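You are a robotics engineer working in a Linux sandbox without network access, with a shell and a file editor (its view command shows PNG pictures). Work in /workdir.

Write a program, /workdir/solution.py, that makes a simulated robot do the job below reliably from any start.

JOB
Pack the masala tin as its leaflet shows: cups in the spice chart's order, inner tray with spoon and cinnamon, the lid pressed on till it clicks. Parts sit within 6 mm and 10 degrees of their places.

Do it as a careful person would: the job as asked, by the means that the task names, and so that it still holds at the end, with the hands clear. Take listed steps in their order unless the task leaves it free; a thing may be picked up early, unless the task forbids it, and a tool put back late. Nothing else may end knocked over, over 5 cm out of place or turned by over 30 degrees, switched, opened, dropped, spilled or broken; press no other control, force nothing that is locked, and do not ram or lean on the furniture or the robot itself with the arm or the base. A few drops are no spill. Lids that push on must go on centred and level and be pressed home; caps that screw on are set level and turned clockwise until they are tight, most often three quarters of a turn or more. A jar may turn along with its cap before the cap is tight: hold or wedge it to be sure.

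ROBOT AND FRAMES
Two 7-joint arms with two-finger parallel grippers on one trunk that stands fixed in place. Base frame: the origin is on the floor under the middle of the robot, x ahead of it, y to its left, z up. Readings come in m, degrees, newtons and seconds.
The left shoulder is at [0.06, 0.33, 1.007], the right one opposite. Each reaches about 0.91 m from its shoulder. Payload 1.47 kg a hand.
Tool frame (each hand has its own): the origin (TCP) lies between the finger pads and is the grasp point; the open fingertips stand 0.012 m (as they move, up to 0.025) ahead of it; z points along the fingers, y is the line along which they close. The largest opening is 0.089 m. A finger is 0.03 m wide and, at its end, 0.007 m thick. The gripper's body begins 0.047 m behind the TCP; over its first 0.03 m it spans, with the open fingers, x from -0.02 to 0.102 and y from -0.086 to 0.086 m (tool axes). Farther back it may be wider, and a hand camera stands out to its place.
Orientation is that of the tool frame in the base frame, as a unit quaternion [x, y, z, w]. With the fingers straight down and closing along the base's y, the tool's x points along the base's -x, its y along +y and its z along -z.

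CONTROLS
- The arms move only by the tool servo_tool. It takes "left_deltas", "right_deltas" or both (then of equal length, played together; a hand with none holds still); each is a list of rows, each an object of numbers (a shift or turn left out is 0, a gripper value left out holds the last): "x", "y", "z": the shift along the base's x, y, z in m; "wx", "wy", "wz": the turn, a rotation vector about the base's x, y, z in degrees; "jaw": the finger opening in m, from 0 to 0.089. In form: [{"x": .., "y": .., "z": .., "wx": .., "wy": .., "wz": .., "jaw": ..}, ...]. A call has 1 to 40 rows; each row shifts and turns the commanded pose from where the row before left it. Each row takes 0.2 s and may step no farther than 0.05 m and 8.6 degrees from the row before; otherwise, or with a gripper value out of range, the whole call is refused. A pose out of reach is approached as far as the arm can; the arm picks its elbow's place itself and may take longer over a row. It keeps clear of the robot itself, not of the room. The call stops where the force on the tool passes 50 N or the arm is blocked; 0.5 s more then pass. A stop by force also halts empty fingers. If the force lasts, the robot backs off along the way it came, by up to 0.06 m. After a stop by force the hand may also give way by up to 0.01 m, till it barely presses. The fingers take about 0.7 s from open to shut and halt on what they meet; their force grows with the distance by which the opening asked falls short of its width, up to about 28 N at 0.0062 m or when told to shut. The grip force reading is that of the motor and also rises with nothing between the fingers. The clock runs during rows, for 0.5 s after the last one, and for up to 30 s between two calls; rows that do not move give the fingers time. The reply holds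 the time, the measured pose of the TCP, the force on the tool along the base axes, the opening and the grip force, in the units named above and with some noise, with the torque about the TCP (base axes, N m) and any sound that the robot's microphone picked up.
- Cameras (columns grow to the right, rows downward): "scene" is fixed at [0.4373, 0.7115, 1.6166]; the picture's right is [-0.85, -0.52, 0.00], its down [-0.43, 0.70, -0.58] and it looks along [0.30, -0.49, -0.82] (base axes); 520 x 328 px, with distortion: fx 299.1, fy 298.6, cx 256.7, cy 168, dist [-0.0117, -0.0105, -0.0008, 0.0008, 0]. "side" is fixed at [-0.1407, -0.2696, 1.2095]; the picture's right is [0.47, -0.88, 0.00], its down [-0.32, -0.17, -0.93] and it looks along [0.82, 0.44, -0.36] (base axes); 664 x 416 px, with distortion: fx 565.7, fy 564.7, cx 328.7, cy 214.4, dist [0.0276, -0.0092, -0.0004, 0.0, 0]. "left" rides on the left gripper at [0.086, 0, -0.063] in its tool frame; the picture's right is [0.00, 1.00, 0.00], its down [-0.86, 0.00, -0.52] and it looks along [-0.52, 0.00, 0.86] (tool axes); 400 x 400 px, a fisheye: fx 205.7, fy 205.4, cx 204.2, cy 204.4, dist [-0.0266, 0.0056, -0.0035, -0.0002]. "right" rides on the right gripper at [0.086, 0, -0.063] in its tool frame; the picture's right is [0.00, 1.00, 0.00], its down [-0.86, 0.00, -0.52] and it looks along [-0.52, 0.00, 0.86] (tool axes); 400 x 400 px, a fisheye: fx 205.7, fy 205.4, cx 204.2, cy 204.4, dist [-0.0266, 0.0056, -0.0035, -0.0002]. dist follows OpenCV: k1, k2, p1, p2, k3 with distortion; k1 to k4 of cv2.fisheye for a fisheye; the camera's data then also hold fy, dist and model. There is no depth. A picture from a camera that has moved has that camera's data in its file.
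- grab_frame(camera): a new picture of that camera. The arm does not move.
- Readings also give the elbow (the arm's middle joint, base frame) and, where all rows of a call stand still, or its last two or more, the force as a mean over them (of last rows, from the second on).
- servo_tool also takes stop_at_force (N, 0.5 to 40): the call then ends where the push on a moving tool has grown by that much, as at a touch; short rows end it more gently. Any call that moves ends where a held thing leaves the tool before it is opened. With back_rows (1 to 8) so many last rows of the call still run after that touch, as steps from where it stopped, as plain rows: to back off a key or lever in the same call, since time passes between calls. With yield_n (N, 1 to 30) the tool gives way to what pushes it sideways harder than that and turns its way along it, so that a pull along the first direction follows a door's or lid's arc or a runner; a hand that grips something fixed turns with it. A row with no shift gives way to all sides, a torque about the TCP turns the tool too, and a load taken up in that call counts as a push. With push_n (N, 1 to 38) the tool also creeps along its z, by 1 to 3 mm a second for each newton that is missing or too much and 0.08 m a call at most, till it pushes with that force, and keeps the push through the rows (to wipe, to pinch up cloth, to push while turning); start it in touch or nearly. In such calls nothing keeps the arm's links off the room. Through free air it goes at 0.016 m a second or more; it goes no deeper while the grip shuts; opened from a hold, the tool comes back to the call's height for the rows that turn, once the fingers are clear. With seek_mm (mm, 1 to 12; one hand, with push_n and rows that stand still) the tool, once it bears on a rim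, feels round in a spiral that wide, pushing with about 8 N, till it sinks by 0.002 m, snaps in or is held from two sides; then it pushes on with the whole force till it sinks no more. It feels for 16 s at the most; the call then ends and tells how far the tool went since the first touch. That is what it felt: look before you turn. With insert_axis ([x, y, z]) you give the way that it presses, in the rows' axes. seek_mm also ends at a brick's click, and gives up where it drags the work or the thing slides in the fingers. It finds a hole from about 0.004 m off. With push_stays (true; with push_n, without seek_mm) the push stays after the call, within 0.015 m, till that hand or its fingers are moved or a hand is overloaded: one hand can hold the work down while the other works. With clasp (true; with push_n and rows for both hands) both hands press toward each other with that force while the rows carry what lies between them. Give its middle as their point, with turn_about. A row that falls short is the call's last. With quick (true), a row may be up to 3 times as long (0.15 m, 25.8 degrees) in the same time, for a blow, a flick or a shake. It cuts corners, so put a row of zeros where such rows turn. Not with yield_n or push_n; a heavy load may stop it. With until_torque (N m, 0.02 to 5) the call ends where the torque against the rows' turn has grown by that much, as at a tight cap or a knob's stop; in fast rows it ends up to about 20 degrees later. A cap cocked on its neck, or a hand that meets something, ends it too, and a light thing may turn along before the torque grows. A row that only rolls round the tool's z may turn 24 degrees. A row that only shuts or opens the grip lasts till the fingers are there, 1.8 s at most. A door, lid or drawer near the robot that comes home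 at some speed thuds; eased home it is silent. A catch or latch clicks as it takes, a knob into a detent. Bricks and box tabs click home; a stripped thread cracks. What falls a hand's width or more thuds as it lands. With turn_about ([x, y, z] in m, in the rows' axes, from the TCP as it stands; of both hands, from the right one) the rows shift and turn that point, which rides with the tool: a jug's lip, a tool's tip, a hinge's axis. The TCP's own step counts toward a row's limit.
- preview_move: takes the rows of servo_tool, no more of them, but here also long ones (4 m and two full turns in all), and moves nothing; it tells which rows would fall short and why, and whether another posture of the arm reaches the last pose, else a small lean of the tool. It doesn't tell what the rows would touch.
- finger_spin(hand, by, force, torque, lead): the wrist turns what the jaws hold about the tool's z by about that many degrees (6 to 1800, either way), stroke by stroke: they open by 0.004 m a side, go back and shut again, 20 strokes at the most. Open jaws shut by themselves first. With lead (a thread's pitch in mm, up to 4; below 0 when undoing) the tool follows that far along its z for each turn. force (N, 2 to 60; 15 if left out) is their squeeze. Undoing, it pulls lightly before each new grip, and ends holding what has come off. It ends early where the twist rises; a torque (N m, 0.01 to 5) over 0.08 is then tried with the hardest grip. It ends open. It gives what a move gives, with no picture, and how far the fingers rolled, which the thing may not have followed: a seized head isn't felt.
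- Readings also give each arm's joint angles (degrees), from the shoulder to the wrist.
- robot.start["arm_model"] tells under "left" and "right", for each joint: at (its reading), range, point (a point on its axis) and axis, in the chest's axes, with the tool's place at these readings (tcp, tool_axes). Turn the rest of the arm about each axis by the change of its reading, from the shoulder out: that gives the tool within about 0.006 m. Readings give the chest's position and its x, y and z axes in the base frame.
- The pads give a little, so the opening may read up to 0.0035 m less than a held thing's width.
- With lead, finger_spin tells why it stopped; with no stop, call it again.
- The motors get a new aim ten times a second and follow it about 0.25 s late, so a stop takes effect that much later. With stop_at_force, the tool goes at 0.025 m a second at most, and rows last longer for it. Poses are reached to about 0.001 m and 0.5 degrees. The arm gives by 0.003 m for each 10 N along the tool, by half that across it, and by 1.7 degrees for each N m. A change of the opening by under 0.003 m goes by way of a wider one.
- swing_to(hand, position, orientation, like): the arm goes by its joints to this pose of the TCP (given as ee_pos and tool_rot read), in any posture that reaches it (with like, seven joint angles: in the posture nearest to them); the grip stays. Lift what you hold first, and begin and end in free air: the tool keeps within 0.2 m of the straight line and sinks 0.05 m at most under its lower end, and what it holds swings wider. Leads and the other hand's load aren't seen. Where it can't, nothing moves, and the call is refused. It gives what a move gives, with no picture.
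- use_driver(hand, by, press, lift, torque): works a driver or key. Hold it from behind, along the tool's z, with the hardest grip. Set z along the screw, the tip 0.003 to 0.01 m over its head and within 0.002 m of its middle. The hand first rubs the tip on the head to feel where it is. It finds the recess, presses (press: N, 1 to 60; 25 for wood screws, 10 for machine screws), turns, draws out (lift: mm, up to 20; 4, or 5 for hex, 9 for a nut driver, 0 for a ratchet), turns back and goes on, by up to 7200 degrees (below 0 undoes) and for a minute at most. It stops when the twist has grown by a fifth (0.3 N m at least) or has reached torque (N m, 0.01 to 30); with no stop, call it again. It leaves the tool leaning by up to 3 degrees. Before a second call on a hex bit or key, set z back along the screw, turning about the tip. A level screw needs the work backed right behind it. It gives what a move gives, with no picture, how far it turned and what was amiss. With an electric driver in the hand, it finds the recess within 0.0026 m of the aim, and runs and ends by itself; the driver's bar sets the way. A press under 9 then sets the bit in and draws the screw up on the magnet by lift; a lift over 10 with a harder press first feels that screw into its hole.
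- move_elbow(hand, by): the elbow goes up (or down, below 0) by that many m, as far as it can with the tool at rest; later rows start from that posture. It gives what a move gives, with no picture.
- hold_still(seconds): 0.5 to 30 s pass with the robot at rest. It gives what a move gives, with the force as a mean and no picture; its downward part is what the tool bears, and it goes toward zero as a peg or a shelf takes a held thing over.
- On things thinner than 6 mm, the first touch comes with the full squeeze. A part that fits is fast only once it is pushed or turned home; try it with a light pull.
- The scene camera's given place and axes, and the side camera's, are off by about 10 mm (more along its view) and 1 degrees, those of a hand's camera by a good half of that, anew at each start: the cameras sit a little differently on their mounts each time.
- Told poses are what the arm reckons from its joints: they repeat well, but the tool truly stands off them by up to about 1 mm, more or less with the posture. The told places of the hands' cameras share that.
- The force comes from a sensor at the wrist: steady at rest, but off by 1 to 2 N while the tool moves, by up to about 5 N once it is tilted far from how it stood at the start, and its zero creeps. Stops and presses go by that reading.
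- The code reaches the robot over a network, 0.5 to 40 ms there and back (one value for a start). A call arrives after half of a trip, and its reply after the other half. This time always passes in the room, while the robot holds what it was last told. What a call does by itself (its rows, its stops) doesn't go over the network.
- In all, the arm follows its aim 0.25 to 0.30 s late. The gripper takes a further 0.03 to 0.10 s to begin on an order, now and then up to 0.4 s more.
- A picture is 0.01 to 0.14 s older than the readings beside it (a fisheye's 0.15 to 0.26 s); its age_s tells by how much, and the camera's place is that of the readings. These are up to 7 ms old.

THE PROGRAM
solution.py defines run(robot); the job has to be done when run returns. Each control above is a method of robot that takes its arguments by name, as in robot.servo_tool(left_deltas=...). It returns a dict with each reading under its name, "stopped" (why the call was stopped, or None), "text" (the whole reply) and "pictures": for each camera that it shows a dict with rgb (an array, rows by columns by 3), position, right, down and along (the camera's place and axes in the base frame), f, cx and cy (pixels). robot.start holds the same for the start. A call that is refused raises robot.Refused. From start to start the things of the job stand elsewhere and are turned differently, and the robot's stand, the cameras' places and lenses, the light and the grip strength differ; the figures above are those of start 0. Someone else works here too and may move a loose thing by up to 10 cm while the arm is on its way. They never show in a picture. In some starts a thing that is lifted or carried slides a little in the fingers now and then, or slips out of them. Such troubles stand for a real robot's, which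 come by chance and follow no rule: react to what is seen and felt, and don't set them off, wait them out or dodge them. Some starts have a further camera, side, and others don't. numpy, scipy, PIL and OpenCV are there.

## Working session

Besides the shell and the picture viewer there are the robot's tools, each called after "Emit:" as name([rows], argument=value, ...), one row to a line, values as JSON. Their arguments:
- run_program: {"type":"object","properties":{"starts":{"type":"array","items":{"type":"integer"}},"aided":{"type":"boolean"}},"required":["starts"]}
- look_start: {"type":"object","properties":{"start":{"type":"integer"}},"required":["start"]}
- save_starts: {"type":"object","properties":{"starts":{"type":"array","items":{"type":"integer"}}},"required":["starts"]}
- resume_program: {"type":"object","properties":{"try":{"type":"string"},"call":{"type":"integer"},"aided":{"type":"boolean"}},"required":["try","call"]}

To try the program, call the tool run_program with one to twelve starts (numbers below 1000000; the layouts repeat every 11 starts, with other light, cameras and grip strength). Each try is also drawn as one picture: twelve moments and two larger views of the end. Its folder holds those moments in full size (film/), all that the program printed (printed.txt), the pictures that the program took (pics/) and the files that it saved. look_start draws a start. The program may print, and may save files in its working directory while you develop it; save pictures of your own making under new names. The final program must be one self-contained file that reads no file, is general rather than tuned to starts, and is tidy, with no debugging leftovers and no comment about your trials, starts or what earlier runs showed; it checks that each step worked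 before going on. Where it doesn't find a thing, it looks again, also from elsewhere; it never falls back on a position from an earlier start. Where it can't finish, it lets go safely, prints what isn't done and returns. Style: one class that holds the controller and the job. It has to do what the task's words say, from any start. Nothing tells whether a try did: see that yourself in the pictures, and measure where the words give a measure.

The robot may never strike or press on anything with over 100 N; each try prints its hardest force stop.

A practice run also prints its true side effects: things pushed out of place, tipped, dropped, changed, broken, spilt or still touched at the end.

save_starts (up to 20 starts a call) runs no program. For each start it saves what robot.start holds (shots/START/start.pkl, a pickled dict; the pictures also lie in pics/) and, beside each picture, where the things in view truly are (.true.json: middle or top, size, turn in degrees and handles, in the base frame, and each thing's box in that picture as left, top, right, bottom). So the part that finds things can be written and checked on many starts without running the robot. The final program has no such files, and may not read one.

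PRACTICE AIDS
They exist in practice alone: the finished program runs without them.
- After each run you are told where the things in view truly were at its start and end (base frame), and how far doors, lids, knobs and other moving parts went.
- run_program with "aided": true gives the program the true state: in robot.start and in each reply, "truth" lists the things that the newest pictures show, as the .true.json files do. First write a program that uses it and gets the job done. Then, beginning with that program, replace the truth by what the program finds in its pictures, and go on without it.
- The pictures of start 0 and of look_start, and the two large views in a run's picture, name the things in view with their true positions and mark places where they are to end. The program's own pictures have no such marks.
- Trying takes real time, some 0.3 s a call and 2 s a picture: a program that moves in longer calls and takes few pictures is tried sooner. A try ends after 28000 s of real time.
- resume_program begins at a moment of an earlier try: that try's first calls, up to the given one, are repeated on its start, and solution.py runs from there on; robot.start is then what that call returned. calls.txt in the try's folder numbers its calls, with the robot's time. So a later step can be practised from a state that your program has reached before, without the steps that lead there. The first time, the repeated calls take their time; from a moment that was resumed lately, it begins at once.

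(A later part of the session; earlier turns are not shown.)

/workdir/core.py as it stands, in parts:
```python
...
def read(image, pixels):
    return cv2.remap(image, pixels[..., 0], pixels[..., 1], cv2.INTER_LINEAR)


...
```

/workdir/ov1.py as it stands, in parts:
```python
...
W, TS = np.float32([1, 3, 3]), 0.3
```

```bash
cd /workdir && cat core.py job.py > solution.py && awk 'length>120' solution.py; python - <<'EOF'
import ast,re
s=open('solution.py').read(); t=ast.parse(s)
names=[n.name for n in ast.walk(t) if isinstance(n,(ast.FunctionDef,ast.ClassDef))]+[x.id for n in t.body if isinstance(n,ast.Assign) for tg in n.targets for x in ast.walk(tg) if isinstance(x,ast.Name)]
print('used once:',[n for n in names if len(re.findall(r'\b'+n+r'\b',s))<2])
print(re.findall(r'RAW|GW|TS\b|truth|open\(|pickle|start \d',s))
EOF
python -c "import solution"; diff good_038.py solution.py | grep -v '^[0-9]\|^---' | cut -c1-130 | grep -n '' | sed -n 1,200p
```

```text
used once: ['__init__']
['TS', 'TS', 'TS', 'TS', 'TS', 'TS', 'TS', 'TS', 'TS', 'TS', 'TS', 'TS', 'TS', 'TS', 'TS', 'TS', 'TS', 'TS', 'TS', 'TS', 'TS', 'TS', 'TS', 'TS', 'TS', 'TS', 'TS', 'TS', 'TS', 'TS', 'TS', 'TS', 'TS', 'TS', 'TS', 'TS']
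1:> LEVEL = np.eye(3)
2:< CARRY, OVER_KNOB = TIN_RIM + 0.014, TIN_RIM + 0.046
3:> CARRY, OVER_ALL = TIN_RIM + 0.014, TIN_RIM + 0.065
4:> def leaning(turns):
5:>     """The axes of what is turned from level by so much about x and y."""
6:>     return Rotation.from_rotvec(at_height(turns, 0.0), degrees=True).as_matrix()
7:> 
8:> 
9:< def pose_for(hold, xy, base, yaw):
10:> def pose_for(hold, xy, base, yaw, lean=LEVEL):
11:<     tool = tool_axes(yaw, hold.tilt)
12:>     tool = lean @ tool_axes(yaw, hold.tilt)
13:< def can_work(hand, hold, xy, base, yaw, spare=0.0):
14:> def can_work(hand, hold, xy, base, yaw, lean=LEVEL, spare=0.0):
15:<     tcp, tool = pose_for(hold, xy, base, yaw)
16:<     if abs(yaw) > 110 or not all(in_reach(hand, tcp + [0, 0, lift], tool, spare) for lift in (0, CARRY - base)):
17:>     tcp, tool = pose_for(hold, xy, base, yaw, lean)
18:>     lifts = [0.0, LEVEL[2] * (CARRY - base)] + ([] if lean is LEVEL else [lean[:, 2] * (OVER_ALL - base)])
19:>     if abs(yaw) > 110 or not all(in_reach(hand, tcp + lift, tool, spare) for lift in lifts):
20:< def sighting(view, name, base, fit, yaw=0.0):
21:> def sighting(view, name, base, fit, yaw=0.0, lean=LEVEL):
22:<     return SimpleNamespace(name=name, xy=fit.xy, base=base, yaw=yaw, upright=True, lost=False, fit=fit, view=view,
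23:<                            rank=fit.score * np.sqrt(fit.seen) - 0.15 * slant(view, fit.xy, base))
24:>     return SimpleNamespace(name=name, xy=fit.xy, base=base, yaw=yaw, lean=lean, upright=True, lost=False, fit=fit,
25:>                            view=view, rank=fit.score * np.sqrt(fit.seen) - 0.15 * slant(view, fit.xy, base))
26:< def frames_yaw(view, xy, base):
27:> def frames_yaw(view, xy, base, lean=LEVEL):
28:<         pixels = project(view, at_height(xy + turned(lines, yaw), base + 0.005))
29:>         pixels = project(view, at_height(xy, base) + at_height(turned(lines, yaw), 0.005) @ lean.T)
30:<     """The tray in the tin with this middle, known by its dark knob and its frames; or None."""
31:>     """The tray lying level in the tin with this middle, known by its edge, dark knob and frames; or None."""
32:<     if len(knob) == 0 or len(around) == 0 or np.median(around) - np.median(knob) < 0.3:
33:>     if fit.score < 0.7 or len(knob) == 0 or len(around) == 0 or np.median(around) - np.median(knob) < 0.3:
34:> def knob_sights(view, name):
35:>     """The lines of sight to dark spots of the size of a disc's knob, scaled to a fall of one metre."""
36:>     grid, step, pixels = top_view(view, TIN_RIM, 1.0)
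37:>     width = PARTS[name].width
38:>     apart = length(square(1.2 * width, step)) / width
39:>     knob, around = (mask / mask.sum() for mask in (apart < 0.4, np.abs(apart - 1.0) < 0.2))
40:>     contrast = correlate(read(view.bright, pixels), around - knob) * (correlate(is_free(view, pixels), knob) > 0.99)
41:>     return [(at_height(grid[index], TIN_RIM) - view.place) / (view.place[2] - TIN_RIM)
42:>             for index in peaks(contrast * on_table(grid), 0.4, width / step, 5)]
43:> 
44:> 
45:> def edge_steps(view, name, poses, width):
46:>     """The contrast across a disc's edge and across its knob's, point by point, for poses of foot (mm) and lean.
47:> 
48:>     The tray is paler than what is round it; the lid mirrors the room, so on it any change of colour counts.
49:>     """
50:>     part, normals = PARTS[name], at_height(heading(np.arange(0, 360, 6)), 0.0)
51:>     outward = np.r_[normals, -normals[::4]]
52:>     edges = np.r_[normals * part.ring[1] + [0, 0, part.ring[0]], normals[::4] * part.width / 2 + [0, 0, part.height]]
53:>     points = np.r_[edges - width * outward, edges + width * outward] @ leaning(poses[:, 3:]).transpose(0, 2, 1)
54:>     pixels = project(view, poses[:, None, :3] / 1000 + points)
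55:>     steel, other = np.split(np.where(is_free(view, pixels)[..., None], read(view.colour, pixels), np.nan), 2, axis=1)
56:>     edge, knob = np.split((steel - other) / 0.3, [len(normals)], axis=1)
57:>     return np.tanh(length(edge * (1, 3, 3)) if name == 'lid' else edge @ (1.2, -2.3, -1.3)), np.tanh(knob[..., 0])
58:> 
59:> 
60:> def leaning_poses(view, name, sight, level):
61:>     """Poses that a disc can have with its knob on this line of sight and near this level."""
62:>     leans = square(44, 4).reshape(-1, 2)
63:>     leans = leans[length(leans) < 46]
64:>     knobs = view.place + np.outer(view.place[2] - level - np.arange(-0.015, 0.015, 0.003), sight)
65:>     feet = knobs[:, None] - 0.7 * PARTS[name].height * leaning(leans)[:, :, 2]
66:>     return np.c_[1000 * feet.reshape(-1, 3), np.tile(leans, (len(knobs), 1))]
67:> 
68:> 
69:> def fit_leaning(view, name, guesses):
70:>     """The pose of a disc, near one of those guessed, at which its edges show best."""
71:>     def unlikeness(poses, width):
72:>         return -np.nan_to_num(np.hstack(edge_steps(view, name, np.atleast_2d(poses), width))).mean(1).squeeze()
73:> 
74:>     pose = guesses[unlikeness(guesses, 0.005).argmin()]
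75:>     for width in (0.004, 0.0015) if len(guesses) > 1 else (0.0015,):
76:>         pose = minimize(unlikeness, pose, args=width, method='Nelder-Mead',
77:>                         options={'initial_simplex': pose + 3 * np.eye(6, 5, -1), 'xatol': 0.1, 'fatol': 1e-3}).x
78:>     edge, knob = edge_steps(view, name, pose[None], 0.0015)
79:>     steps = np.c_[edge, knob]
80:>     seen = np.isfinite(steps).mean()
81:>     return SimpleNamespace(pose=pose, xy=pose[:2] / 1000, base=pose[2] / 1000, lean=leaning(pose[3:]), seen=seen,
82:>                            score=np.nansum(steps) / steps.size / max(seen, 0.2), knob=np.nan_to_num(knob).mean())
83:> 
84:> 
85:> def see_leaning(view, name, known):
86:>     """Sightings of the tray or the lid lying askew, as it does on the tin's rim: a dark knob with an edge round it."""
87:>     found, guesses = [], [known.fit.pose[None]] if known and known.lean is not LEVEL else []
88:>     for sight, level in itertools.product(knob_sights(view, name), TABLE + np.array([0.03, 0.06, 0.09])):
89:>         guesses.append(leaning_poses(view, name, sight, level))
90:>     for fit in (fit_leaning(view, name, poses) for poses in guesses):
91:>         if fit.score > 0.63 and fit.seen > 0.7 and fit.knob > 0.3 and slant(view, fit.xy, fit.base) < 0.8:
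92:>             yaw = frames_yaw(view, fit.xy, fit.base, fit.lean) if name == 'tray' else 0.0
93:>             if yaw is not None:
94:>                 found.append(sighting(view, name, fit.base, fit, yaw, fit.lean))
95:>     return found
96:> 
97:> 
98:<         """The level at which empty fingers pass over everything, also over the knob of a lid that lies on the tin."""
99:<         return OVER_KNOB if 'lid' in self.things and self.in_tin(self.things['lid'].xy) else CARRY
100:>         """The level at which empty fingers pass over everything, also over a lid on the tin or a leaning disc."""
101:>         high = any(thing.lean is not LEVEL or (name == 'lid' and self.in_tin(thing.xy))
102:>                    for name, thing in self.things.items())
103:>         return OVER_ALL if high else CARRY
104:<         tips = tcp[2] + finger_length(self.gap()) * tool[2, 2] - HALF_PAD * abs(tool[2, 0])
105:<         lift = CARRY - self.foot()[2] if self.held else self.overhead() - tips
106:>         if self.held:
107:>             axis = tool @ tool_axes(0, self.held.tilt)[2]
108:>             lift = CARRY - self.foot()[2] + PARTS[self.held.name].radius * length(axis[:2])
109:>         else:
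110:>             lift = self.overhead() - tcp[2] - finger_length(self.gap()) * tool[2, 2] + HALF_PAD * abs(tool[2, 0])
111:>         if not found and name in ('tray', 'lid'):
112:>             found = see_leaning(view, name, self.things.get(name))
113:<             elif other == 'tin' and base != TABLE:
114:>             elif other == 'tin' and self.in_tin(tcp[:2]) and base != TABLE:
115:<         return next((yaw for yaw in yaws if can_work('left', hold, xy + shift, part.seat, yaw, spare)), None)
116:>         return next((yaw for yaw in yaws if can_work('left', hold, xy + shift, part.seat, yaw, spare=spare)), None)
117:<                 if (can_work(hand, hold, thing.xy, thing.base, yaw)
118:<                         and not (packing and self.packing_yaw(hold, 0.005) is None)):
119:<                     room = self.clearance(name, thing.base, *pose_for(hold, thing.xy, thing.base, yaw), hold.opening)
120:>                 grip = hold, thing.xy, thing.base, yaw, thing.lean
121:>                 if can_work(hand, *grip) and not (packing and self.packing_yaw(hold, 0.005) is None):
122:>                     room = self.clearance(name, thing.base, *pose_for(*grip), hold.opening)
123:>     def reach_down(self, tcp, tool, lean):
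124:>         """Lowers the open fingers to a grip; tells if they get there. A leaning disc's height is found by touch."""
125:>         if lean is LEVEL:
126:>             return self.move(tcp, tool, 0.005, touch=5) < 0.004
127:>         short = self.move(tcp - 0.015 * lean[:, 2], tool, 0.003, touch=4)
128:>         self.move(self.pose()[0] + 0.003 * lean[:, 2], tool)
129:>         return short < 0.024
130:> 
131:<         self.go(*pose_for(hold, before.xy, self.overhead() - part.hold + 0.004, plan.yaw), hold.opening)
132:>         tcp, tool = pose_for(hold, before.xy, before.base, plan.yaw, before.lean)
133:>         hover = self.overhead() - before.base - part.hold
134:>         self.go(tcp + (hover + 0.004) * before.lean[:, 2], tool, hold.opening)
135:<         if (length(thing.xy - before.xy) > 0.008 or abs(turn) > 5
136:<                 or (thing.base, thing.upright) != (before.base, before.upright)):
137:>         shift = at_height(thing.xy - before.xy, thing.base - before.base)
138:>         if length(shift) > 0.008 or abs(turn) > 5 or thing.upright != before.upright:
139:<         tcp, tool = pose_for(hold, thing.xy, thing.base, plan.yaw + turn)
140:<         self.go(at_height(tcp[:2], self.pose()[0][2] - 0.004), tool)
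141:<         if self.move(tcp, tool, 0.005, touch=5) > 0.004:
142:>         tcp, tool = pose_for(hold, thing.xy, thing.base, plan.yaw + turn, thing.lean)
143:>         self.go(tcp + hover * thing.lean[:, 2], tool)
144:>         if not self.reach_down(tcp, tool, thing.lean):
145:<         thing.xy, thing.base, thing.yaw = self.foot()[:2], base, yaw - hold.twist
146:>         thing.xy, thing.base, thing.yaw, thing.lean = self.foot()[:2], base, yaw - hold.twist, LEVEL
147:<         plan = self.plan_grip('left', name, packing=True) if thing.upright else None
148:>         plan = self.plan_grip('left', name, packing=True) if thing.upright and thing.lean is LEVEL else None
```

Emit:
run_program(starts=[89,90,91,92,93,94,95,96,97,98,99,100])

```text
start 89: the program ran to its end; ended at 493 s after 241 calls; force stops 0; side effects: none; picture: runs/042_start89/film.png
truly, at the start (base frame, m): masala tin middle [0.702, 0.152, 0.771], turned -83.0 degrees; salt cup middle [0.583, -0.11, 0.758], turned -105.0 degrees; turmeric cup middle [0.611, 0.403, 0.758], turned -102.0 degrees; mustard seed cup middle [0.56, 0.318, 0.758], turned -100.0 degrees; chilli powder cup middle [0.601, -0.007, 0.758], turned -105.0 degrees; cardamom cup middle [0.602, 0.516, 0.758], turned -78.0 degrees; clove cup middle [0.564, -0.241, 0.758], turned -98.0 degrees; coriander seed cup middle [0.758, 0.531, 0.758], turned -107.0 degrees; inner tray middle [0.789, 0.377, 0.749], turned -79.0 degrees; spice spoon middle [0.73, -0.234, 0.745], turned -103.0 degrees; cinnamon stick middle [0.75, -0.306, 0.746], turned -105.0 degrees; masala tin lid middle [0.777, -0.083, 0.759], turned -94.0 degrees
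truly, at the end (base frame, m): masala tin middle [0.704, 0.151, 0.771], turned -83.0 degrees; salt cup middle [0.703, 0.15, 0.762], turned -84.0 degrees; turmeric cup middle [0.761, 0.151, 0.762], turned -106.0 degrees; mustard seed cup middle [0.732, 0.2, 0.762], turned -41.0 degrees; chilli powder cup middle [0.675, 0.2, 0.762], turned -132.0 degrees; cardamom cup middle [0.646, 0.149, 0.762], turned -99.0 degrees; clove cup middle [0.675, 0.101, 0.762], turned 15.0 degrees; coriander seed cup middle [0.733, 0.101, 0.762], turned 178.0 degrees; inner tray middle [0.704, 0.152, 0.789], turned -91.0 degrees; spice spoon middle [0.706, 0.193, 0.788], turned -90.0 degrees; cinnamon stick middle [0.703, 0.112, 0.789], turned -91.0 degrees; masala tin lid middle [0.704, 0.151, 0.81], turned -80.0 degrees
The tin is packed and its lid has clicked.

start 90: the program ran to its end; ended at 542 s after 260 calls; force stops 0; side effects: none; picture: runs/042_start90/film.png
truly, at the start (base frame, m): masala tin middle [0.754, 0.168, 0.771], turned -89.0 degrees; salt cup middle [0.65, -0.11, 0.758], turned -111.0 degrees; turmeric cup middle [0.581, 0.428, 0.758], turned -73.0 degrees; mustard seed cup middle [0.55, 0.339, 0.758], turned -79.0 degrees; chilli powder cup middle [0.598, 0.06, 0.758], turned -59.0 degrees; cardamom cup middle [0.602, 0.552, 0.758], turned -114.0 degrees; clove cup middle [0.565, -0.202, 0.758], turned -98.0 degrees; coriander seed cup middle [0.693, 0.519, 0.758], turned -80.0 degrees; inner tray middle [0.743, 0.362, 0.749], turned -90.0 degrees; spice spoon middle [0.655, -0.221, 0.745], turned -120.0 degrees; cinnamon stick middle [0.629, -0.303, 0.746], turned -83.0 degrees; masala tin lid middle [0.802, -0.074, 0.759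], turned -86.0 degrees
truly, at the end (base frame, m): masala tin middle [0.755, 0.168, 0.771], turned -89.0 degrees; salt cup middle [0.755, 0.168, 0.762], turned -83.0 degrees; turmeric cup middle [0.813, 0.168, 0.762], turned -83.0 degrees; mustard seed cup middle [0.784, 0.218, 0.762], turned -21.0 degrees; chilli powder cup middle [0.725, 0.218, 0.762], turned -93.0 degrees; cardamom cup middle [0.696, 0.168, 0.762], turned -139.0 degrees; clove cup middle [0.726, 0.118, 0.762], turned 10.0 degrees; coriander seed cup middle [0.783, 0.118, 0.762], turned -159.0 degrees; inner tray middle [0.756, 0.167, 0.789], turned -91.0 degrees; spice spoon middle [0.756, 0.21, 0.788], turned -91.0 degrees; cinnamon stick middle [0.756, 0.127, 0.789], turned -90.0 degrees; masala tin lid middle [0.755, 0.168, 0.81], turned -57.0 degrees
The tin is packed and its lid has clicked.

start 91: the program ran to its end; ended at 543 s after 262 calls; force stops 0; side effects: none; picture: runs/042_start91/film.png
truly, at the start (base frame, m): masala tin middle [0.747, 0.14, 0.771], turned -101.0 degrees; salt cup middle [0.585, -0.143, 0.758], turned -104.0 degrees; turmeric cup middle [0.595, 0.422, 0.758], turned -109.0 degrees; mustard seed cup middle [0.579, 0.222, 0.758], turned -99.0 degrees; chilli powder cup middle [0.614, -0.034, 0.758], turned -91.0 degrees; cardamom cup middle [0.576, 0.519, 0.758], turned -90.0 degrees; clove cup middle [0.614, -0.267, 0.758], turned -58.0 degrees; coriander seed cup middle [0.813, 0.497, 0.758], turned -103.0 degrees; inner tray middle [0.768, 0.353, 0.749], turned -93.0 degrees; spice spoon middle [0.747, -0.223, 0.745], turned -82.0 degrees; cinnamon stick middle [0.723, -0.324, 0.746], turned -84.0 degrees; masala tin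 lid middle [0.785, -0.088, 0.759], turned -90.0 degrees
truly, at the end (base frame, m): masala tin middle [0.749, 0.139, 0.771], turned -101.0 degrees; salt cup middle [0.747, 0.139, 0.762], turned -79.0 degrees; turmeric cup middle [0.805, 0.139, 0.762], turned -117.0 degrees; mustard seed cup middle [0.776, 0.192, 0.762], turned -29.0 degrees; chilli powder cup middle [0.721, 0.19, 0.762], turned -118.0 degrees; cardamom cup middle [0.69, 0.14, 0.762], turned -106.0 degrees; clove cup middle [0.718, 0.089, 0.762], turned 59.0 degrees; coriander seed cup middle [0.778, 0.09, 0.762], turned -172.0 degrees; inner tray middle [0.749, 0.141, 0.789], turned -90.0 degrees; spice spoon middle [0.747, 0.182, 0.788], turned -90.0 degrees; cinnamon stick middle [0.749, 0.097, 0.789], turned -90.0 degrees; masala tin lid middle [0.749, 0.139, 0.81], turned -63.0 degrees; masala leaflet middle [0.991, 0.35, 0.873], turned -88.0 degrees
The tin is packed and its lid has clicked.

start 92: the program ran to its end; ended at 517 s after 252 calls; force stops 0; side effects: none; picture: runs/042_start92/film.png
truly, at the start (base frame, m): masala tin middle [0.688, 0.145, 0.771], turned -77.0 degrees; salt cup middle [0.594, -0.14, 0.758], turned -69.0 degrees; turmeric cup middle [0.578, 0.389, 0.758], turned -91.0 degrees; mustard seed cup middle [0.562, 0.306, 0.758], turned -90.0 degrees; chilli powder cup middle [0.574, -0.035, 0.758], turned -77.0 degrees; cardamom cup middle [0.558, 0.501, 0.758], turned -112.0 degrees; clove cup middle [0.599, -0.269, 0.758], turned -68.0 degrees; coriander seed cup middle [0.656, 0.561, 0.758], turned -111.0 degrees; inner tray middle [0.755, 0.377, 0.749], turned -91.0 degrees; spice spoon middle [0.73, -0.23, 0.745], turned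 -92.0 degrees; cinnamon stick middle [0.757, -0.316, 0.746], turned -101.0 degrees; masala tin lid middle [0.761, -0.091, 0.759], turned -88.0 degrees
truly, at the end (base frame, m): masala tin middle [0.69, 0.144, 0.771], turned -77.0 degrees; salt cup middle [0.692, 0.144, 0.762], turned -49.0 degrees; turmeric cup middle [0.747, 0.146, 0.762], turned -101.0 degrees; mustard seed cup middle [0.718, 0.195, 0.762], turned -48.0 degrees; chilli powder cup middle [0.66, 0.194, 0.762], turned -99.0 degrees; cardamom cup middle [0.633, 0.146, 0.762], turned -132.0 degrees; clove cup middle [0.659, 0.095, 0.762], turned 55.0 degrees; coriander seed cup middle [0.718, 0.094, 0.762], turned 166.0 degrees; inner tray middle [0.69, 0.146, 0.789], turned -90.0 degrees; spice spoon middle [0.69, 0.187, 0.788], turned -90.0 degrees; cinnamon stick middle [0.688, 0.104, 0.789], turned -90.0 degrees; masala tin lid middle [0.69, 0.144, 0.81], turned -73.0 degrees
Taking it up anew: the fingers missed the salt.
The tin is packed and its lid has clicked.

start 93: the program ran to its end; ended at 532 s after 261 calls; force stops 0; side effects: none; picture: runs/042_start93/film.png
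truly, at the start (base frame, m): masala tin middle [0.728, 0.147, 0.771], turned -81.0 degrees; salt cup middle [0.563, -0.144, 0.758], turned -102.0 degrees; turmeric cup middle [0.597, 0.422, 0.758], turned -90.0 degrees; mustard seed cup middle [0.567, 0.228, 0.758], turned -88.0 degrees; chilli powder cup middle [0.593, -0.065, 0.758], turned -89.0 degrees; cardamom cup middle [0.59, 0.556, 0.758], turned -65.0 degrees; clove cup middle [0.577, -0.232, 0.758], turned -89.0 degrees; coriander seed cup middle [0.766, 0.574, 0.758], turned -75.0 degrees; inner tray middle [0.772, 0.376, 0.749], turned -80.0 degrees; spice spoon middle [0.741, -0.219, 0.745], turned -93.0 degrees; cinnamon stick middle [0.688, -0.329, 0.746], turned -86.0 degrees; masala tin lid middle [0.747, -0.075, 0.759], turned -83.0 degrees
truly, at the end (base frame, m): masala tin middle [0.73, 0.146, 0.771], turned -81.0 degrees; salt cup middle [0.729, 0.146, 0.762], turned -76.0 degrees; turmeric cup middle [0.787, 0.148, 0.762], turned -102.0 degrees; mustard seed cup middle [0.758, 0.196, 0.762], turned -13.0 degrees; chilli powder cup middle [0.701, 0.196, 0.762], turned -97.0 degrees; cardamom cup middle [0.671, 0.147, 0.762], turned -89.0 degrees; clove cup middle [0.7, 0.096, 0.762], turned 23.0 degrees; coriander seed cup middle [0.757, 0.095, 0.762], turned 156.0 degrees; inner tray middle [0.731, 0.147, 0.789], turned -89.0 degrees; spice spoon middle [0.73, 0.188, 0.788], turned -89.0 degrees; cinnamon stick middle [0.731, 0.105, 0.789], turned -89.0 degrees; masala tin lid middle [0.73, 0.146, 0.81], turned -68.0 degrees
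Taking it up anew: the coriander slipped out of the fingers.
Taking it up anew: the fingers met something on the way to the clove.
The tin is packed and its lid has clicked.

start 94: the program ran to its end; ended at 544 s after 264 calls; force stops 0; side effects: none; picture: runs/042_start94/film.png
truly, at the start (base frame, m): masala tin middle [0.69, 0.134, 0.771], turned -73.0 degrees; salt cup middle [0.594, -0.125, 0.758], turned -105.0 degrees; turmeric cup middle [0.633, 0.415, 0.758], turned -100.0 degrees; mustard seed cup middle [0.555, 0.303, 0.758], turned -79.0 degrees; chilli powder cup middle [0.573, -0.04, 0.758], turned -81.0 degrees; cardamom cup middle [0.586, 0.555, 0.758], turned -64.0 degrees; clove cup middle [0.581, -0.249, 0.758], turned -61.0 degrees; coriander seed cup middle [0.691, 0.578, 0.758], turned -65.0 degrees; inner tray middle [0.774, 0.376, 0.749], turned -95.0 degrees; spice spoon middle [0.727, -0.233, 0.745], turned -102.0 degrees; cinnamon stick middle [0.703, -0.325, 0.746], turned -89.0 degrees; masala tin lid middle [0.775, -0.09, 0.759], turned -90.0 degrees
truly, at the end (base frame, m): masala tin middle [0.691, 0.134, 0.771], turned -73.0 degrees; salt cup middle [0.691, 0.132, 0.762], turned -85.0 degrees; turmeric cup middle [0.748, 0.132, 0.762], turned -107.0 degrees; mustard seed cup middle [0.719, 0.183, 0.762], turned -11.0 degrees; chilli powder cup middle [0.662, 0.184, 0.762], turned -154.0 degrees; cardamom cup middle [0.633, 0.132, 0.762], turned -86.0 degrees; clove cup middle [0.66, 0.083, 0.762], turned 55.0 degrees; coriander seed cup middle [0.72, 0.084, 0.762], turned -145.0 degrees; inner tray middle [0.692, 0.133, 0.789], turned -89.0 degrees; spice spoon middle [0.691, 0.173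, 0.788], turned -89.0 degrees; cinnamon stick middle [0.691, 0.09, 0.789], turned -89.0 degrees; masala tin lid middle [0.691, 0.134, 0.81], turned -76.0 degrees
Taking it up anew: the chilli slipped out of the fingers.
Taking it up anew: the chilli slipped out of the fingers.
The tin is packed and its lid has clicked.

start 95: the program ran to its end; ended at 513 s after 249 calls; force stops 0; side effects: none; picture: runs/042_start95/film.png
truly, at the start (base frame, m): masala tin middle [0.748, 0.141, 0.771], turned -82.0 degrees; salt cup middle [0.548, -0.15, 0.758], turned -83.0 degrees; turmeric cup middle [0.563, 0.407, 0.758], turned -107.0 degrees; mustard seed cup middle [0.592, 0.297, 0.758], turned -64.0 degrees; chilli powder cup middle [0.571, 0.069, 0.758], turned -86.0 degrees; cardamom cup middle [0.569, 0.513, 0.758], turned -104.0 degrees; clove cup middle [0.637, -0.138, 0.758], turned -73.0 degrees; coriander seed cup middle [0.707, 0.58, 0.758], turned -124.0 degrees; inner tray middle [0.782, 0.35, 0.749], turned -88.0 degrees; spice spoon middle [0.639, -0.234, 0.745], turned -96.0 degrees; cinnamon stick middle [0.771, -0.228, 0.746], turned -100.0 degrees; masala tin lid middle [0.795, -0.093, 0.759], turned -88.0 degrees
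truly, at the end (base frame, m): masala tin middle [0.748, 0.141, 0.771], turned -82.0 degrees; salt cup middle [0.747, 0.14, 0.762], turned -49.0 degrees; turmeric cup middle [0.805, 0.14, 0.762], turned -113.0 degrees; mustard seed cup middle [0.777, 0.19, 0.762], turned -7.0 degrees; chilli powder cup middle [0.719, 0.191, 0.762], turned -119.0 degrees; cardamom cup middle [0.689, 0.141, 0.762], turned -123.0 degrees; clove cup middle [0.719, 0.091, 0.762], turned 24.0 degrees; coriander seed cup middle [0.776, 0.089, 0.762], turned 159.0 degrees; inner tray middle [0.748, 0.143, 0.789], turned -91.0 degrees; spice spoon middle [0.749, 0.183, 0.788], turned -91.0 degrees; cinnamon stick middle [0.746, 0.099, 0.789], turned -91.0 degrees; masala tin lid middle [0.748, 0.141, 0.81], turned -59.0 degrees
Taking it up anew: the fingers missed the cinnamon.
The tin is packed and its lid has clicked.

start 96: the program ran to its end; ended at 497 s after 245 calls; force stops 0; side effects: none; picture: runs/042_start96/film.png
truly, at the start (base frame, m): masala tin middle [0.697, 0.125, 0.771], turned -96.0 degrees; salt cup middle [0.551, -0.108, 0.758], turned -96.0 degrees; turmeric cup middle [0.558, 0.412, 0.758], turned -105.0 degrees; mustard seed cup middle [0.598, 0.275, 0.758], turned -60.0 degrees; chilli powder cup middle [0.596, -0.022, 0.758], turned -87.0 degrees; cardamom cup middle [0.585, 0.52, 0.758], turned -89.0 degrees; clove cup middle [0.561, -0.188, 0.758], turned -80.0 degrees; coriander seed cup middle [0.705, 0.552, 0.758], turned -66.0 degrees; inner tray middle [0.78, 0.333, 0.749], turned -91.0 degrees; spice spoon middle [0.831, -0.236, 0.745], turned -54.0 degrees; cinnamon stick middle [0.689, -0.297, 0.746], turned -123.0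 degrees; masala tin lid middle [0.74, -0.088, 0.759], turned -93.0 degrees
truly, at the end (base frame, m): masala tin middle [0.698, 0.124, 0.771], turned -95.0 degrees; salt cup middle [0.698, 0.123, 0.762], turned -73.0 degrees; turmeric cup middle [0.756, 0.124, 0.762], turned -111.0 degrees; mustard seed cup middle [0.726, 0.176, 0.762], turned 4.0 degrees; chilli powder cup middle [0.67, 0.174, 0.762], turned -114.0 degrees; cardamom cup middle [0.641, 0.124, 0.762], turned -107.0 degrees; clove cup middle [0.669, 0.073, 0.762], turned 23.0 degrees; coriander seed cup middle [0.726, 0.073, 0.762], turned -143.0 degrees; inner tray middle [0.698, 0.125, 0.789], turned -90.0 degrees; spice spoon middle [0.697, 0.167, 0.788], turned -90.0 degrees; cinnamon stick middle [0.697, 0.082, 0.789], turned -90.0 degrees; masala tin lid middle [0.698, 0.124, 0.81], turned -79.0 degrees
The tin is packed and its lid has clicked.

start 97: the program ran to its end; ended at 523 s after 252 calls; force stops 0; side effects: none; picture: runs/042_start97/film.png
truly, at the start (base frame, m): masala tin middle [0.732, 0.152, 0.771], turned -80.0 degrees; salt cup middle [0.592, -0.129, 0.758], turned -96.0 degrees; turmeric cup middle [0.588, 0.424, 0.758], turned -111.0 degrees; mustard seed cup middle [0.578, 0.282, 0.758], turned -96.0 degrees; chilli powder cup middle [0.573, -0.011, 0.758], turned -74.0 degrees; cardamom cup middle [0.579, 0.548, 0.758], turned -123.0 degrees; clove cup middle [0.621, -0.241, 0.758], turned -94.0 degrees; coriander seed cup middle [0.685, 0.52, 0.758], turned -72.0 degrees; inner tray middle [0.733, 0.359, 0.749], turned -90.0 degrees; spice spoon middle [0.752, -0.228, 0.745], turned -79.0 degrees; cinnamon stick middle [0.721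, -0.296, 0.746], turned -85.0 degrees; masala tin lid middle [0.783, -0.085, 0.759], turned -96.0 degrees
truly, at the end (base frame, m): masala tin middle [0.734, 0.151, 0.771], turned -80.0 degrees; salt cup middle [0.734, 0.15, 0.762], turned -70.0 degrees; turmeric cup middle [0.791, 0.152, 0.762], turned -119.0 degrees; mustard seed cup middle [0.76, 0.204, 0.762], turned -29.0 degrees; chilli powder cup middle [0.705, 0.202, 0.762], turned -96.0 degrees; cardamom cup middle [0.676, 0.152, 0.762], turned -143.0 degrees; clove cup middle [0.704, 0.101, 0.762], turned 23.0 degrees; coriander seed cup middle [0.762, 0.102, 0.762], turned -149.0 degrees; inner tray middle [0.732, 0.153, 0.789], turned -89.0 degrees; spice spoon middle [0.732, 0.195, 0.788], turned -88.0 degrees; cinnamon stick middle [0.733, 0.111, 0.789], turned -88.0 degrees; masala tin lid middle [0.734, 0.151, 0.81], turned -81.0 degrees
Taking it up anew: the fingers missed the cinnamon.
The tin is packed and its lid has clicked.

start 98: the program ran to its end; ended at 499 s after 246 calls; force stops 0; side effects: none; picture: runs/042_start98/film.png
truly, at the start (base frame, m): masala tin middle [0.735, 0.16, 0.771], turned -104.0 degrees; salt cup middle [0.558, -0.11, 0.758], turned -99.0 degrees; turmeric cup middle [0.591, 0.4, 0.758], turned -102.0 degrees; mustard seed cup middle [0.57, 0.3, 0.758], turned -84.0 degrees; chilli powder cup middle [0.566, 0.063, 0.758], turned -93.0 degrees; cardamom cup middle [0.573, 0.515, 0.758], turned -94.0 degrees; clove cup middle [0.548, -0.218, 0.758], turned -87.0 degrees; coriander seed cup middle [0.779, 0.538, 0.758], turned -92.0 degrees; inner tray middle [0.754, 0.387, 0.749], turned -81.0 degrees; spice spoon middle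 [0.725, -0.226, 0.745], turned -60.0 degrees; cinnamon stick middle [0.576, -0.307, 0.746], turned -90.0 degrees; masala tin lid middle [0.77, -0.076, 0.759], turned -88.0 degrees
truly, at the end (base frame, m): masala tin middle [0.735, 0.16, 0.771], turned -103.0 degrees; salt cup middle [0.735, 0.16, 0.762], turned -74.0 degrees; turmeric cup middle [0.793, 0.161, 0.762], turned -107.0 degrees; mustard seed cup middle [0.762, 0.211, 0.762], turned -17.0 degrees; chilli powder cup middle [0.706, 0.21, 0.762], turned -126.0 degrees; cardamom cup middle [0.678, 0.16, 0.762], turned -109.0 degrees; clove cup middle [0.705, 0.111, 0.762], turned 24.0 degrees; coriander seed cup middle [0.763, 0.11, 0.762], turned -168.0 degrees; inner tray middle [0.735, 0.162, 0.789], turned -89.0 degrees; spice spoon middle [0.734, 0.204, 0.788], turned -88.0 degrees; cinnamon stick middle [0.735, 0.122, 0.789], turned -88.0 degrees; masala tin lid middle [0.735, 0.16, 0.81], turned -72.0 degrees; masala leaflet middle [0.991, 0.324, 0.873], turned -85.0 degrees
Taking it up anew: the clove lies otherwise than planned for.
The tin is packed and its lid has clicked.

start 99: the program ran to its end; ended at 491 s after 240 calls; force stops 0; side effects: none; picture: runs/042_start99/film.png
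truly, at the start (base frame, m): masala tin middle [0.706, 0.155, 0.771], turned -97.0 degrees; salt cup middle [0.578, -0.148, 0.758], turned -80.0 degrees; turmeric cup middle [0.582, 0.409, 0.758], turned -75.0 degrees; mustard seed cup middle [0.595, 0.323, 0.758], turned -72.0 degrees; chilli powder cup middle [0.613, -0.006, 0.758], turned -87.0 degrees; cardamom cup middle [0.558, 0.54, 0.758], turned -63.0 degrees; clove cup middle [0.573, -0.233, 0.758], turned -73.0 degrees; coriander seed cup middle [0.735, 0.549, 0.758], turned -84.0 degrees; inner tray middle [0.758, 0.388, 0.749], turned -97.0 degrees; spice spoon middle [0.73, -0.221, 0.745], turned -116.0 degrees; cinnamon stick middle [0.598, -0.315, 0.746], turned -114.0 degrees; masala tin lid middle [0.772, -0.073, 0.759], turned -91.0 degrees
truly, at the end (base frame, m): masala tin middle [0.708, 0.154, 0.771], turned -97.0 degrees; salt cup middle [0.71, 0.155, 0.762], turned -50.0 degrees; turmeric cup middle [0.765, 0.154, 0.762], turned -81.0 degrees; mustard seed cup middle [0.737, 0.203, 0.762], turned -13.0 degrees; chilli powder cup middle [0.68, 0.205, 0.762], turned -115.0 degrees; cardamom cup middle [0.651, 0.153, 0.762], turned -85.0 degrees; clove cup middle [0.68, 0.104, 0.762], turned 37.0 degrees; coriander seed cup middle [0.737, 0.103, 0.762], turned -165.0 degrees; inner tray middle [0.709, 0.155, 0.789], turned -89.0 degrees; spice spoon middle [0.709, 0.196, 0.788], turned -89.0 degrees; masala tin lid middle [0.708, 0.154, 0.81], turned -76.0 degrees
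The tin is packed and its lid has clicked.

start 100: the program ran to its end; ended at 513 s after 256 calls; force stops 0; side effects: none; picture: runs/042_start100/film.png
truly, at the start (base frame, m): masala tin middle [0.702, 0.151, 0.771], turned -83.0 degrees; salt cup middle [0.583, -0.11, 0.758], turned -105.0 degrees; turmeric cup middle [0.611, 0.403, 0.758], turned -102.0 degrees; mustard seed cup middle [0.561, 0.317, 0.758], turned -100.0 degrees; chilli powder cup middle [0.601, -0.008, 0.758], turned -105.0 degrees; cardamom cup middle [0.602, 0.515, 0.758], turned -78.0 degrees; clove cup middle [0.564, -0.241, 0.758], turned -98.0 degrees; coriander seed cup middle [0.758, 0.531, 0.758], turned -107.0 degrees; inner tray middle [0.789, 0.376, 0.749], turned -79.0 degrees; spice spoon middle [0.73, -0.234, 0.745], turned -103.0 degrees; cinnamon stick middle [0.75, -0.306, 0.746], turned -105.0 degrees; masala tin lid middle [0.777, -0.083, 0.759], turned -94.0 degrees
truly, at the end (base frame, m): masala tin middle [0.703, 0.151, 0.771], turned -83.0 degrees; salt cup middle [0.703, 0.15, 0.762], turned -86.0 degrees; turmeric cup middle [0.761, 0.149, 0.762], turned -108.0 degrees; mustard seed cup middle [0.731, 0.201, 0.762], turned -42.0 degrees; chilli powder cup middle [0.673, 0.201, 0.762], turned -132.0 degrees; cardamom cup middle [0.645, 0.15, 0.762], turned -100.0 degrees; clove cup middle [0.673, 0.1, 0.762], turned 17.0 degrees; coriander seed cup middle [0.731, 0.1, 0.762], turned 178.0 degrees; inner tray middle [0.704, 0.149, 0.789], turned -91.0 degrees; spice spoon middle [0.705, 0.19, 0.788], turned -90.0 degrees; cinnamon stick middle [0.704, 0.107, 0.789], turned -90.0 degrees; masala tin lid middle [0.703, 0.151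, 0.81], turned -81.0 degrees
The tin is packed and its lid has clicked.
```

```bash
cd /workdir && cat meas.py && python meas.py <<'EOF'
89 704 151 703 150 761 151 732 200 675 200 646 149 675 101 733 101 704 152 -91 706 193 -90 703 112 -91 704 151
90 755 168 755 168 813 168 784 218 725 218 696 168 726 118 783 118 756 167 -91 756 210 -91 756 127 -90 755 168
91 749 139 747 139 805 139 776 192 721 190 690 140 718 89 778 90 749 141 -90 747 182 -90 749 97 -90 749 139
92 690 144 692 144 747 146 718 195 660 194 633 146 659 95 718 94 690 146 -90 690 187 -90 688 104 -90 690 144
93 730 146 729 146 787 148 758 196 701 196 671 147 700 96 757 95 731 147 -89 730 188 -89 731 105 -89 730 146
94 691 134 691 132 748 132 719 183 662 184 633 132 660 83 720 84 692 133 -89 691 173 -89 691 90 -89 691 134
95 748 141 747 140 805 140 777 190 719 191 689 141 719 91 776 89 748 143 -91 749 183 -91 746 99 -91 748 141
96 698 124 698 123 756 124 726 176 670 174 641 124 669 73 726 73 698 125 -90 697 167 -90 697 82 -90 698 124
97 734 151 734 150 791 152 760 204 705 202 676 152 704 101 762 102 732 153 -89 732 195 -88 733 111 -88 734 151
98 735 160 735 160 793 161 762 211 706 210 678 160 705 111 763 110 735 162 -89 734 204 -88 735 122 -88 735 160
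100 703 151 703 150 761 149 731 201 673 201 645 150 673 100 731 100 704 149 -91 705 190 -90 704 107 -90 703 151
EOF
ls runs/042_start99/pics | tail -6; python - <<'EOF'
import glob,numpy as np
from PIL import Image
L=sorted(glob.glob('/workdir/runs/042_start99/pics/*.png'))[-4:]
print(L)
Image.fromarray(np.hstack([np.array(Image.open(f).convert('RGB')) for f in L])).save('/workdir/v/a.png')
EOF
cp solution.py good_042.py; cp core.py core_v8.py; cp job.py job_v8.py
```

```text
import sys,numpy as np
# per line: start, then mm: tin salt turmeric mustard chilli cardamom clove coriander tray(+yaw) spoon(+yaw) cinnamon(+yaw) lid
for l in sys.stdin:
    v=list(map(float,l.split())); k=int(v[0]); p=np.array(v[1:17]).reshape(8,2); tin=p[0]
    e=[np.hypot(*(p[1]-tin))]+[np.hypot(*(q-tin-57.5*np.array([np.cos(np.radians(a)),np.sin(np.radians(a))]))) for q,a in zip(p[2:],(0,60,120,180,-120,-60))]
    f=np.array(v[17:26]).reshape(3,3); g=[np.hypot(*(q[:2]-tin-[0,o])) for q,o in zip(f,(0,42,-42))]
    print(k,'cups max %.1f'%max(e),'tray/spoon/cinnamon',np.round(g,1),'yaw max %.0f'%np.abs(f[:,2]+90).max(),'lid %.1f'%np.hypot(*(np.array(v[26:28])-tin)))
89 cups max 2.1 tray/spoon/cinnamon [1.  2.  3.2] yaw max 1 lid 0.0
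90 cups max 1.5 tray/spoon/cinnamon [1.4 1.  1.4] yaw max 1 lid 0.0
91 cups max 3.7 tray/spoon/cinnamon [2.  2.2 0. ] yaw max 0 lid 0.0
92 cups max 2.4 tray/spoon/cinnamon [2.  1.  2.8] yaw max 0 lid 0.0
93 cups max 2.1 tray/spoon/cinnamon [1.4 0.  1.4] yaw max 1 lid 0.0
94 cups max 2.6 tray/spoon/cinnamon [1.4 3.  2. ] yaw max 1 lid 0.0
95 cups max 2.3 tray/spoon/cinnamon [2. 1. 2.] yaw max 1 lid 0.0
96 cups max 2.3 tray/spoon/cinnamon [1.  1.4 1. ] yaw max 0 lid 0.0
97 cups max 4.2 tray/spoon/cinnamon [2.8 2.8 2.2] yaw max 2 lid 0.0
98 cups max 2.1 tray/spoon/cinnamon [2.  2.2 4. ] yaw max 2 lid 0.0
100 cups max 2.1 tray/spoon/cinnamon [2.2 3.6 2.2] yaw max 1 lid 0.0
263_left.json
263_left.png
265_left.json
265_left.png
272_left.json
272_left.png
['/workdir/runs/042_start99/pics/254_left.png', '/workdir/runs/042_start99/pics/263_left.png', '/workdir/runs/042_start99/pics/265_left.png', '/workdir/runs/042_start99/pics/272_left.png']
```

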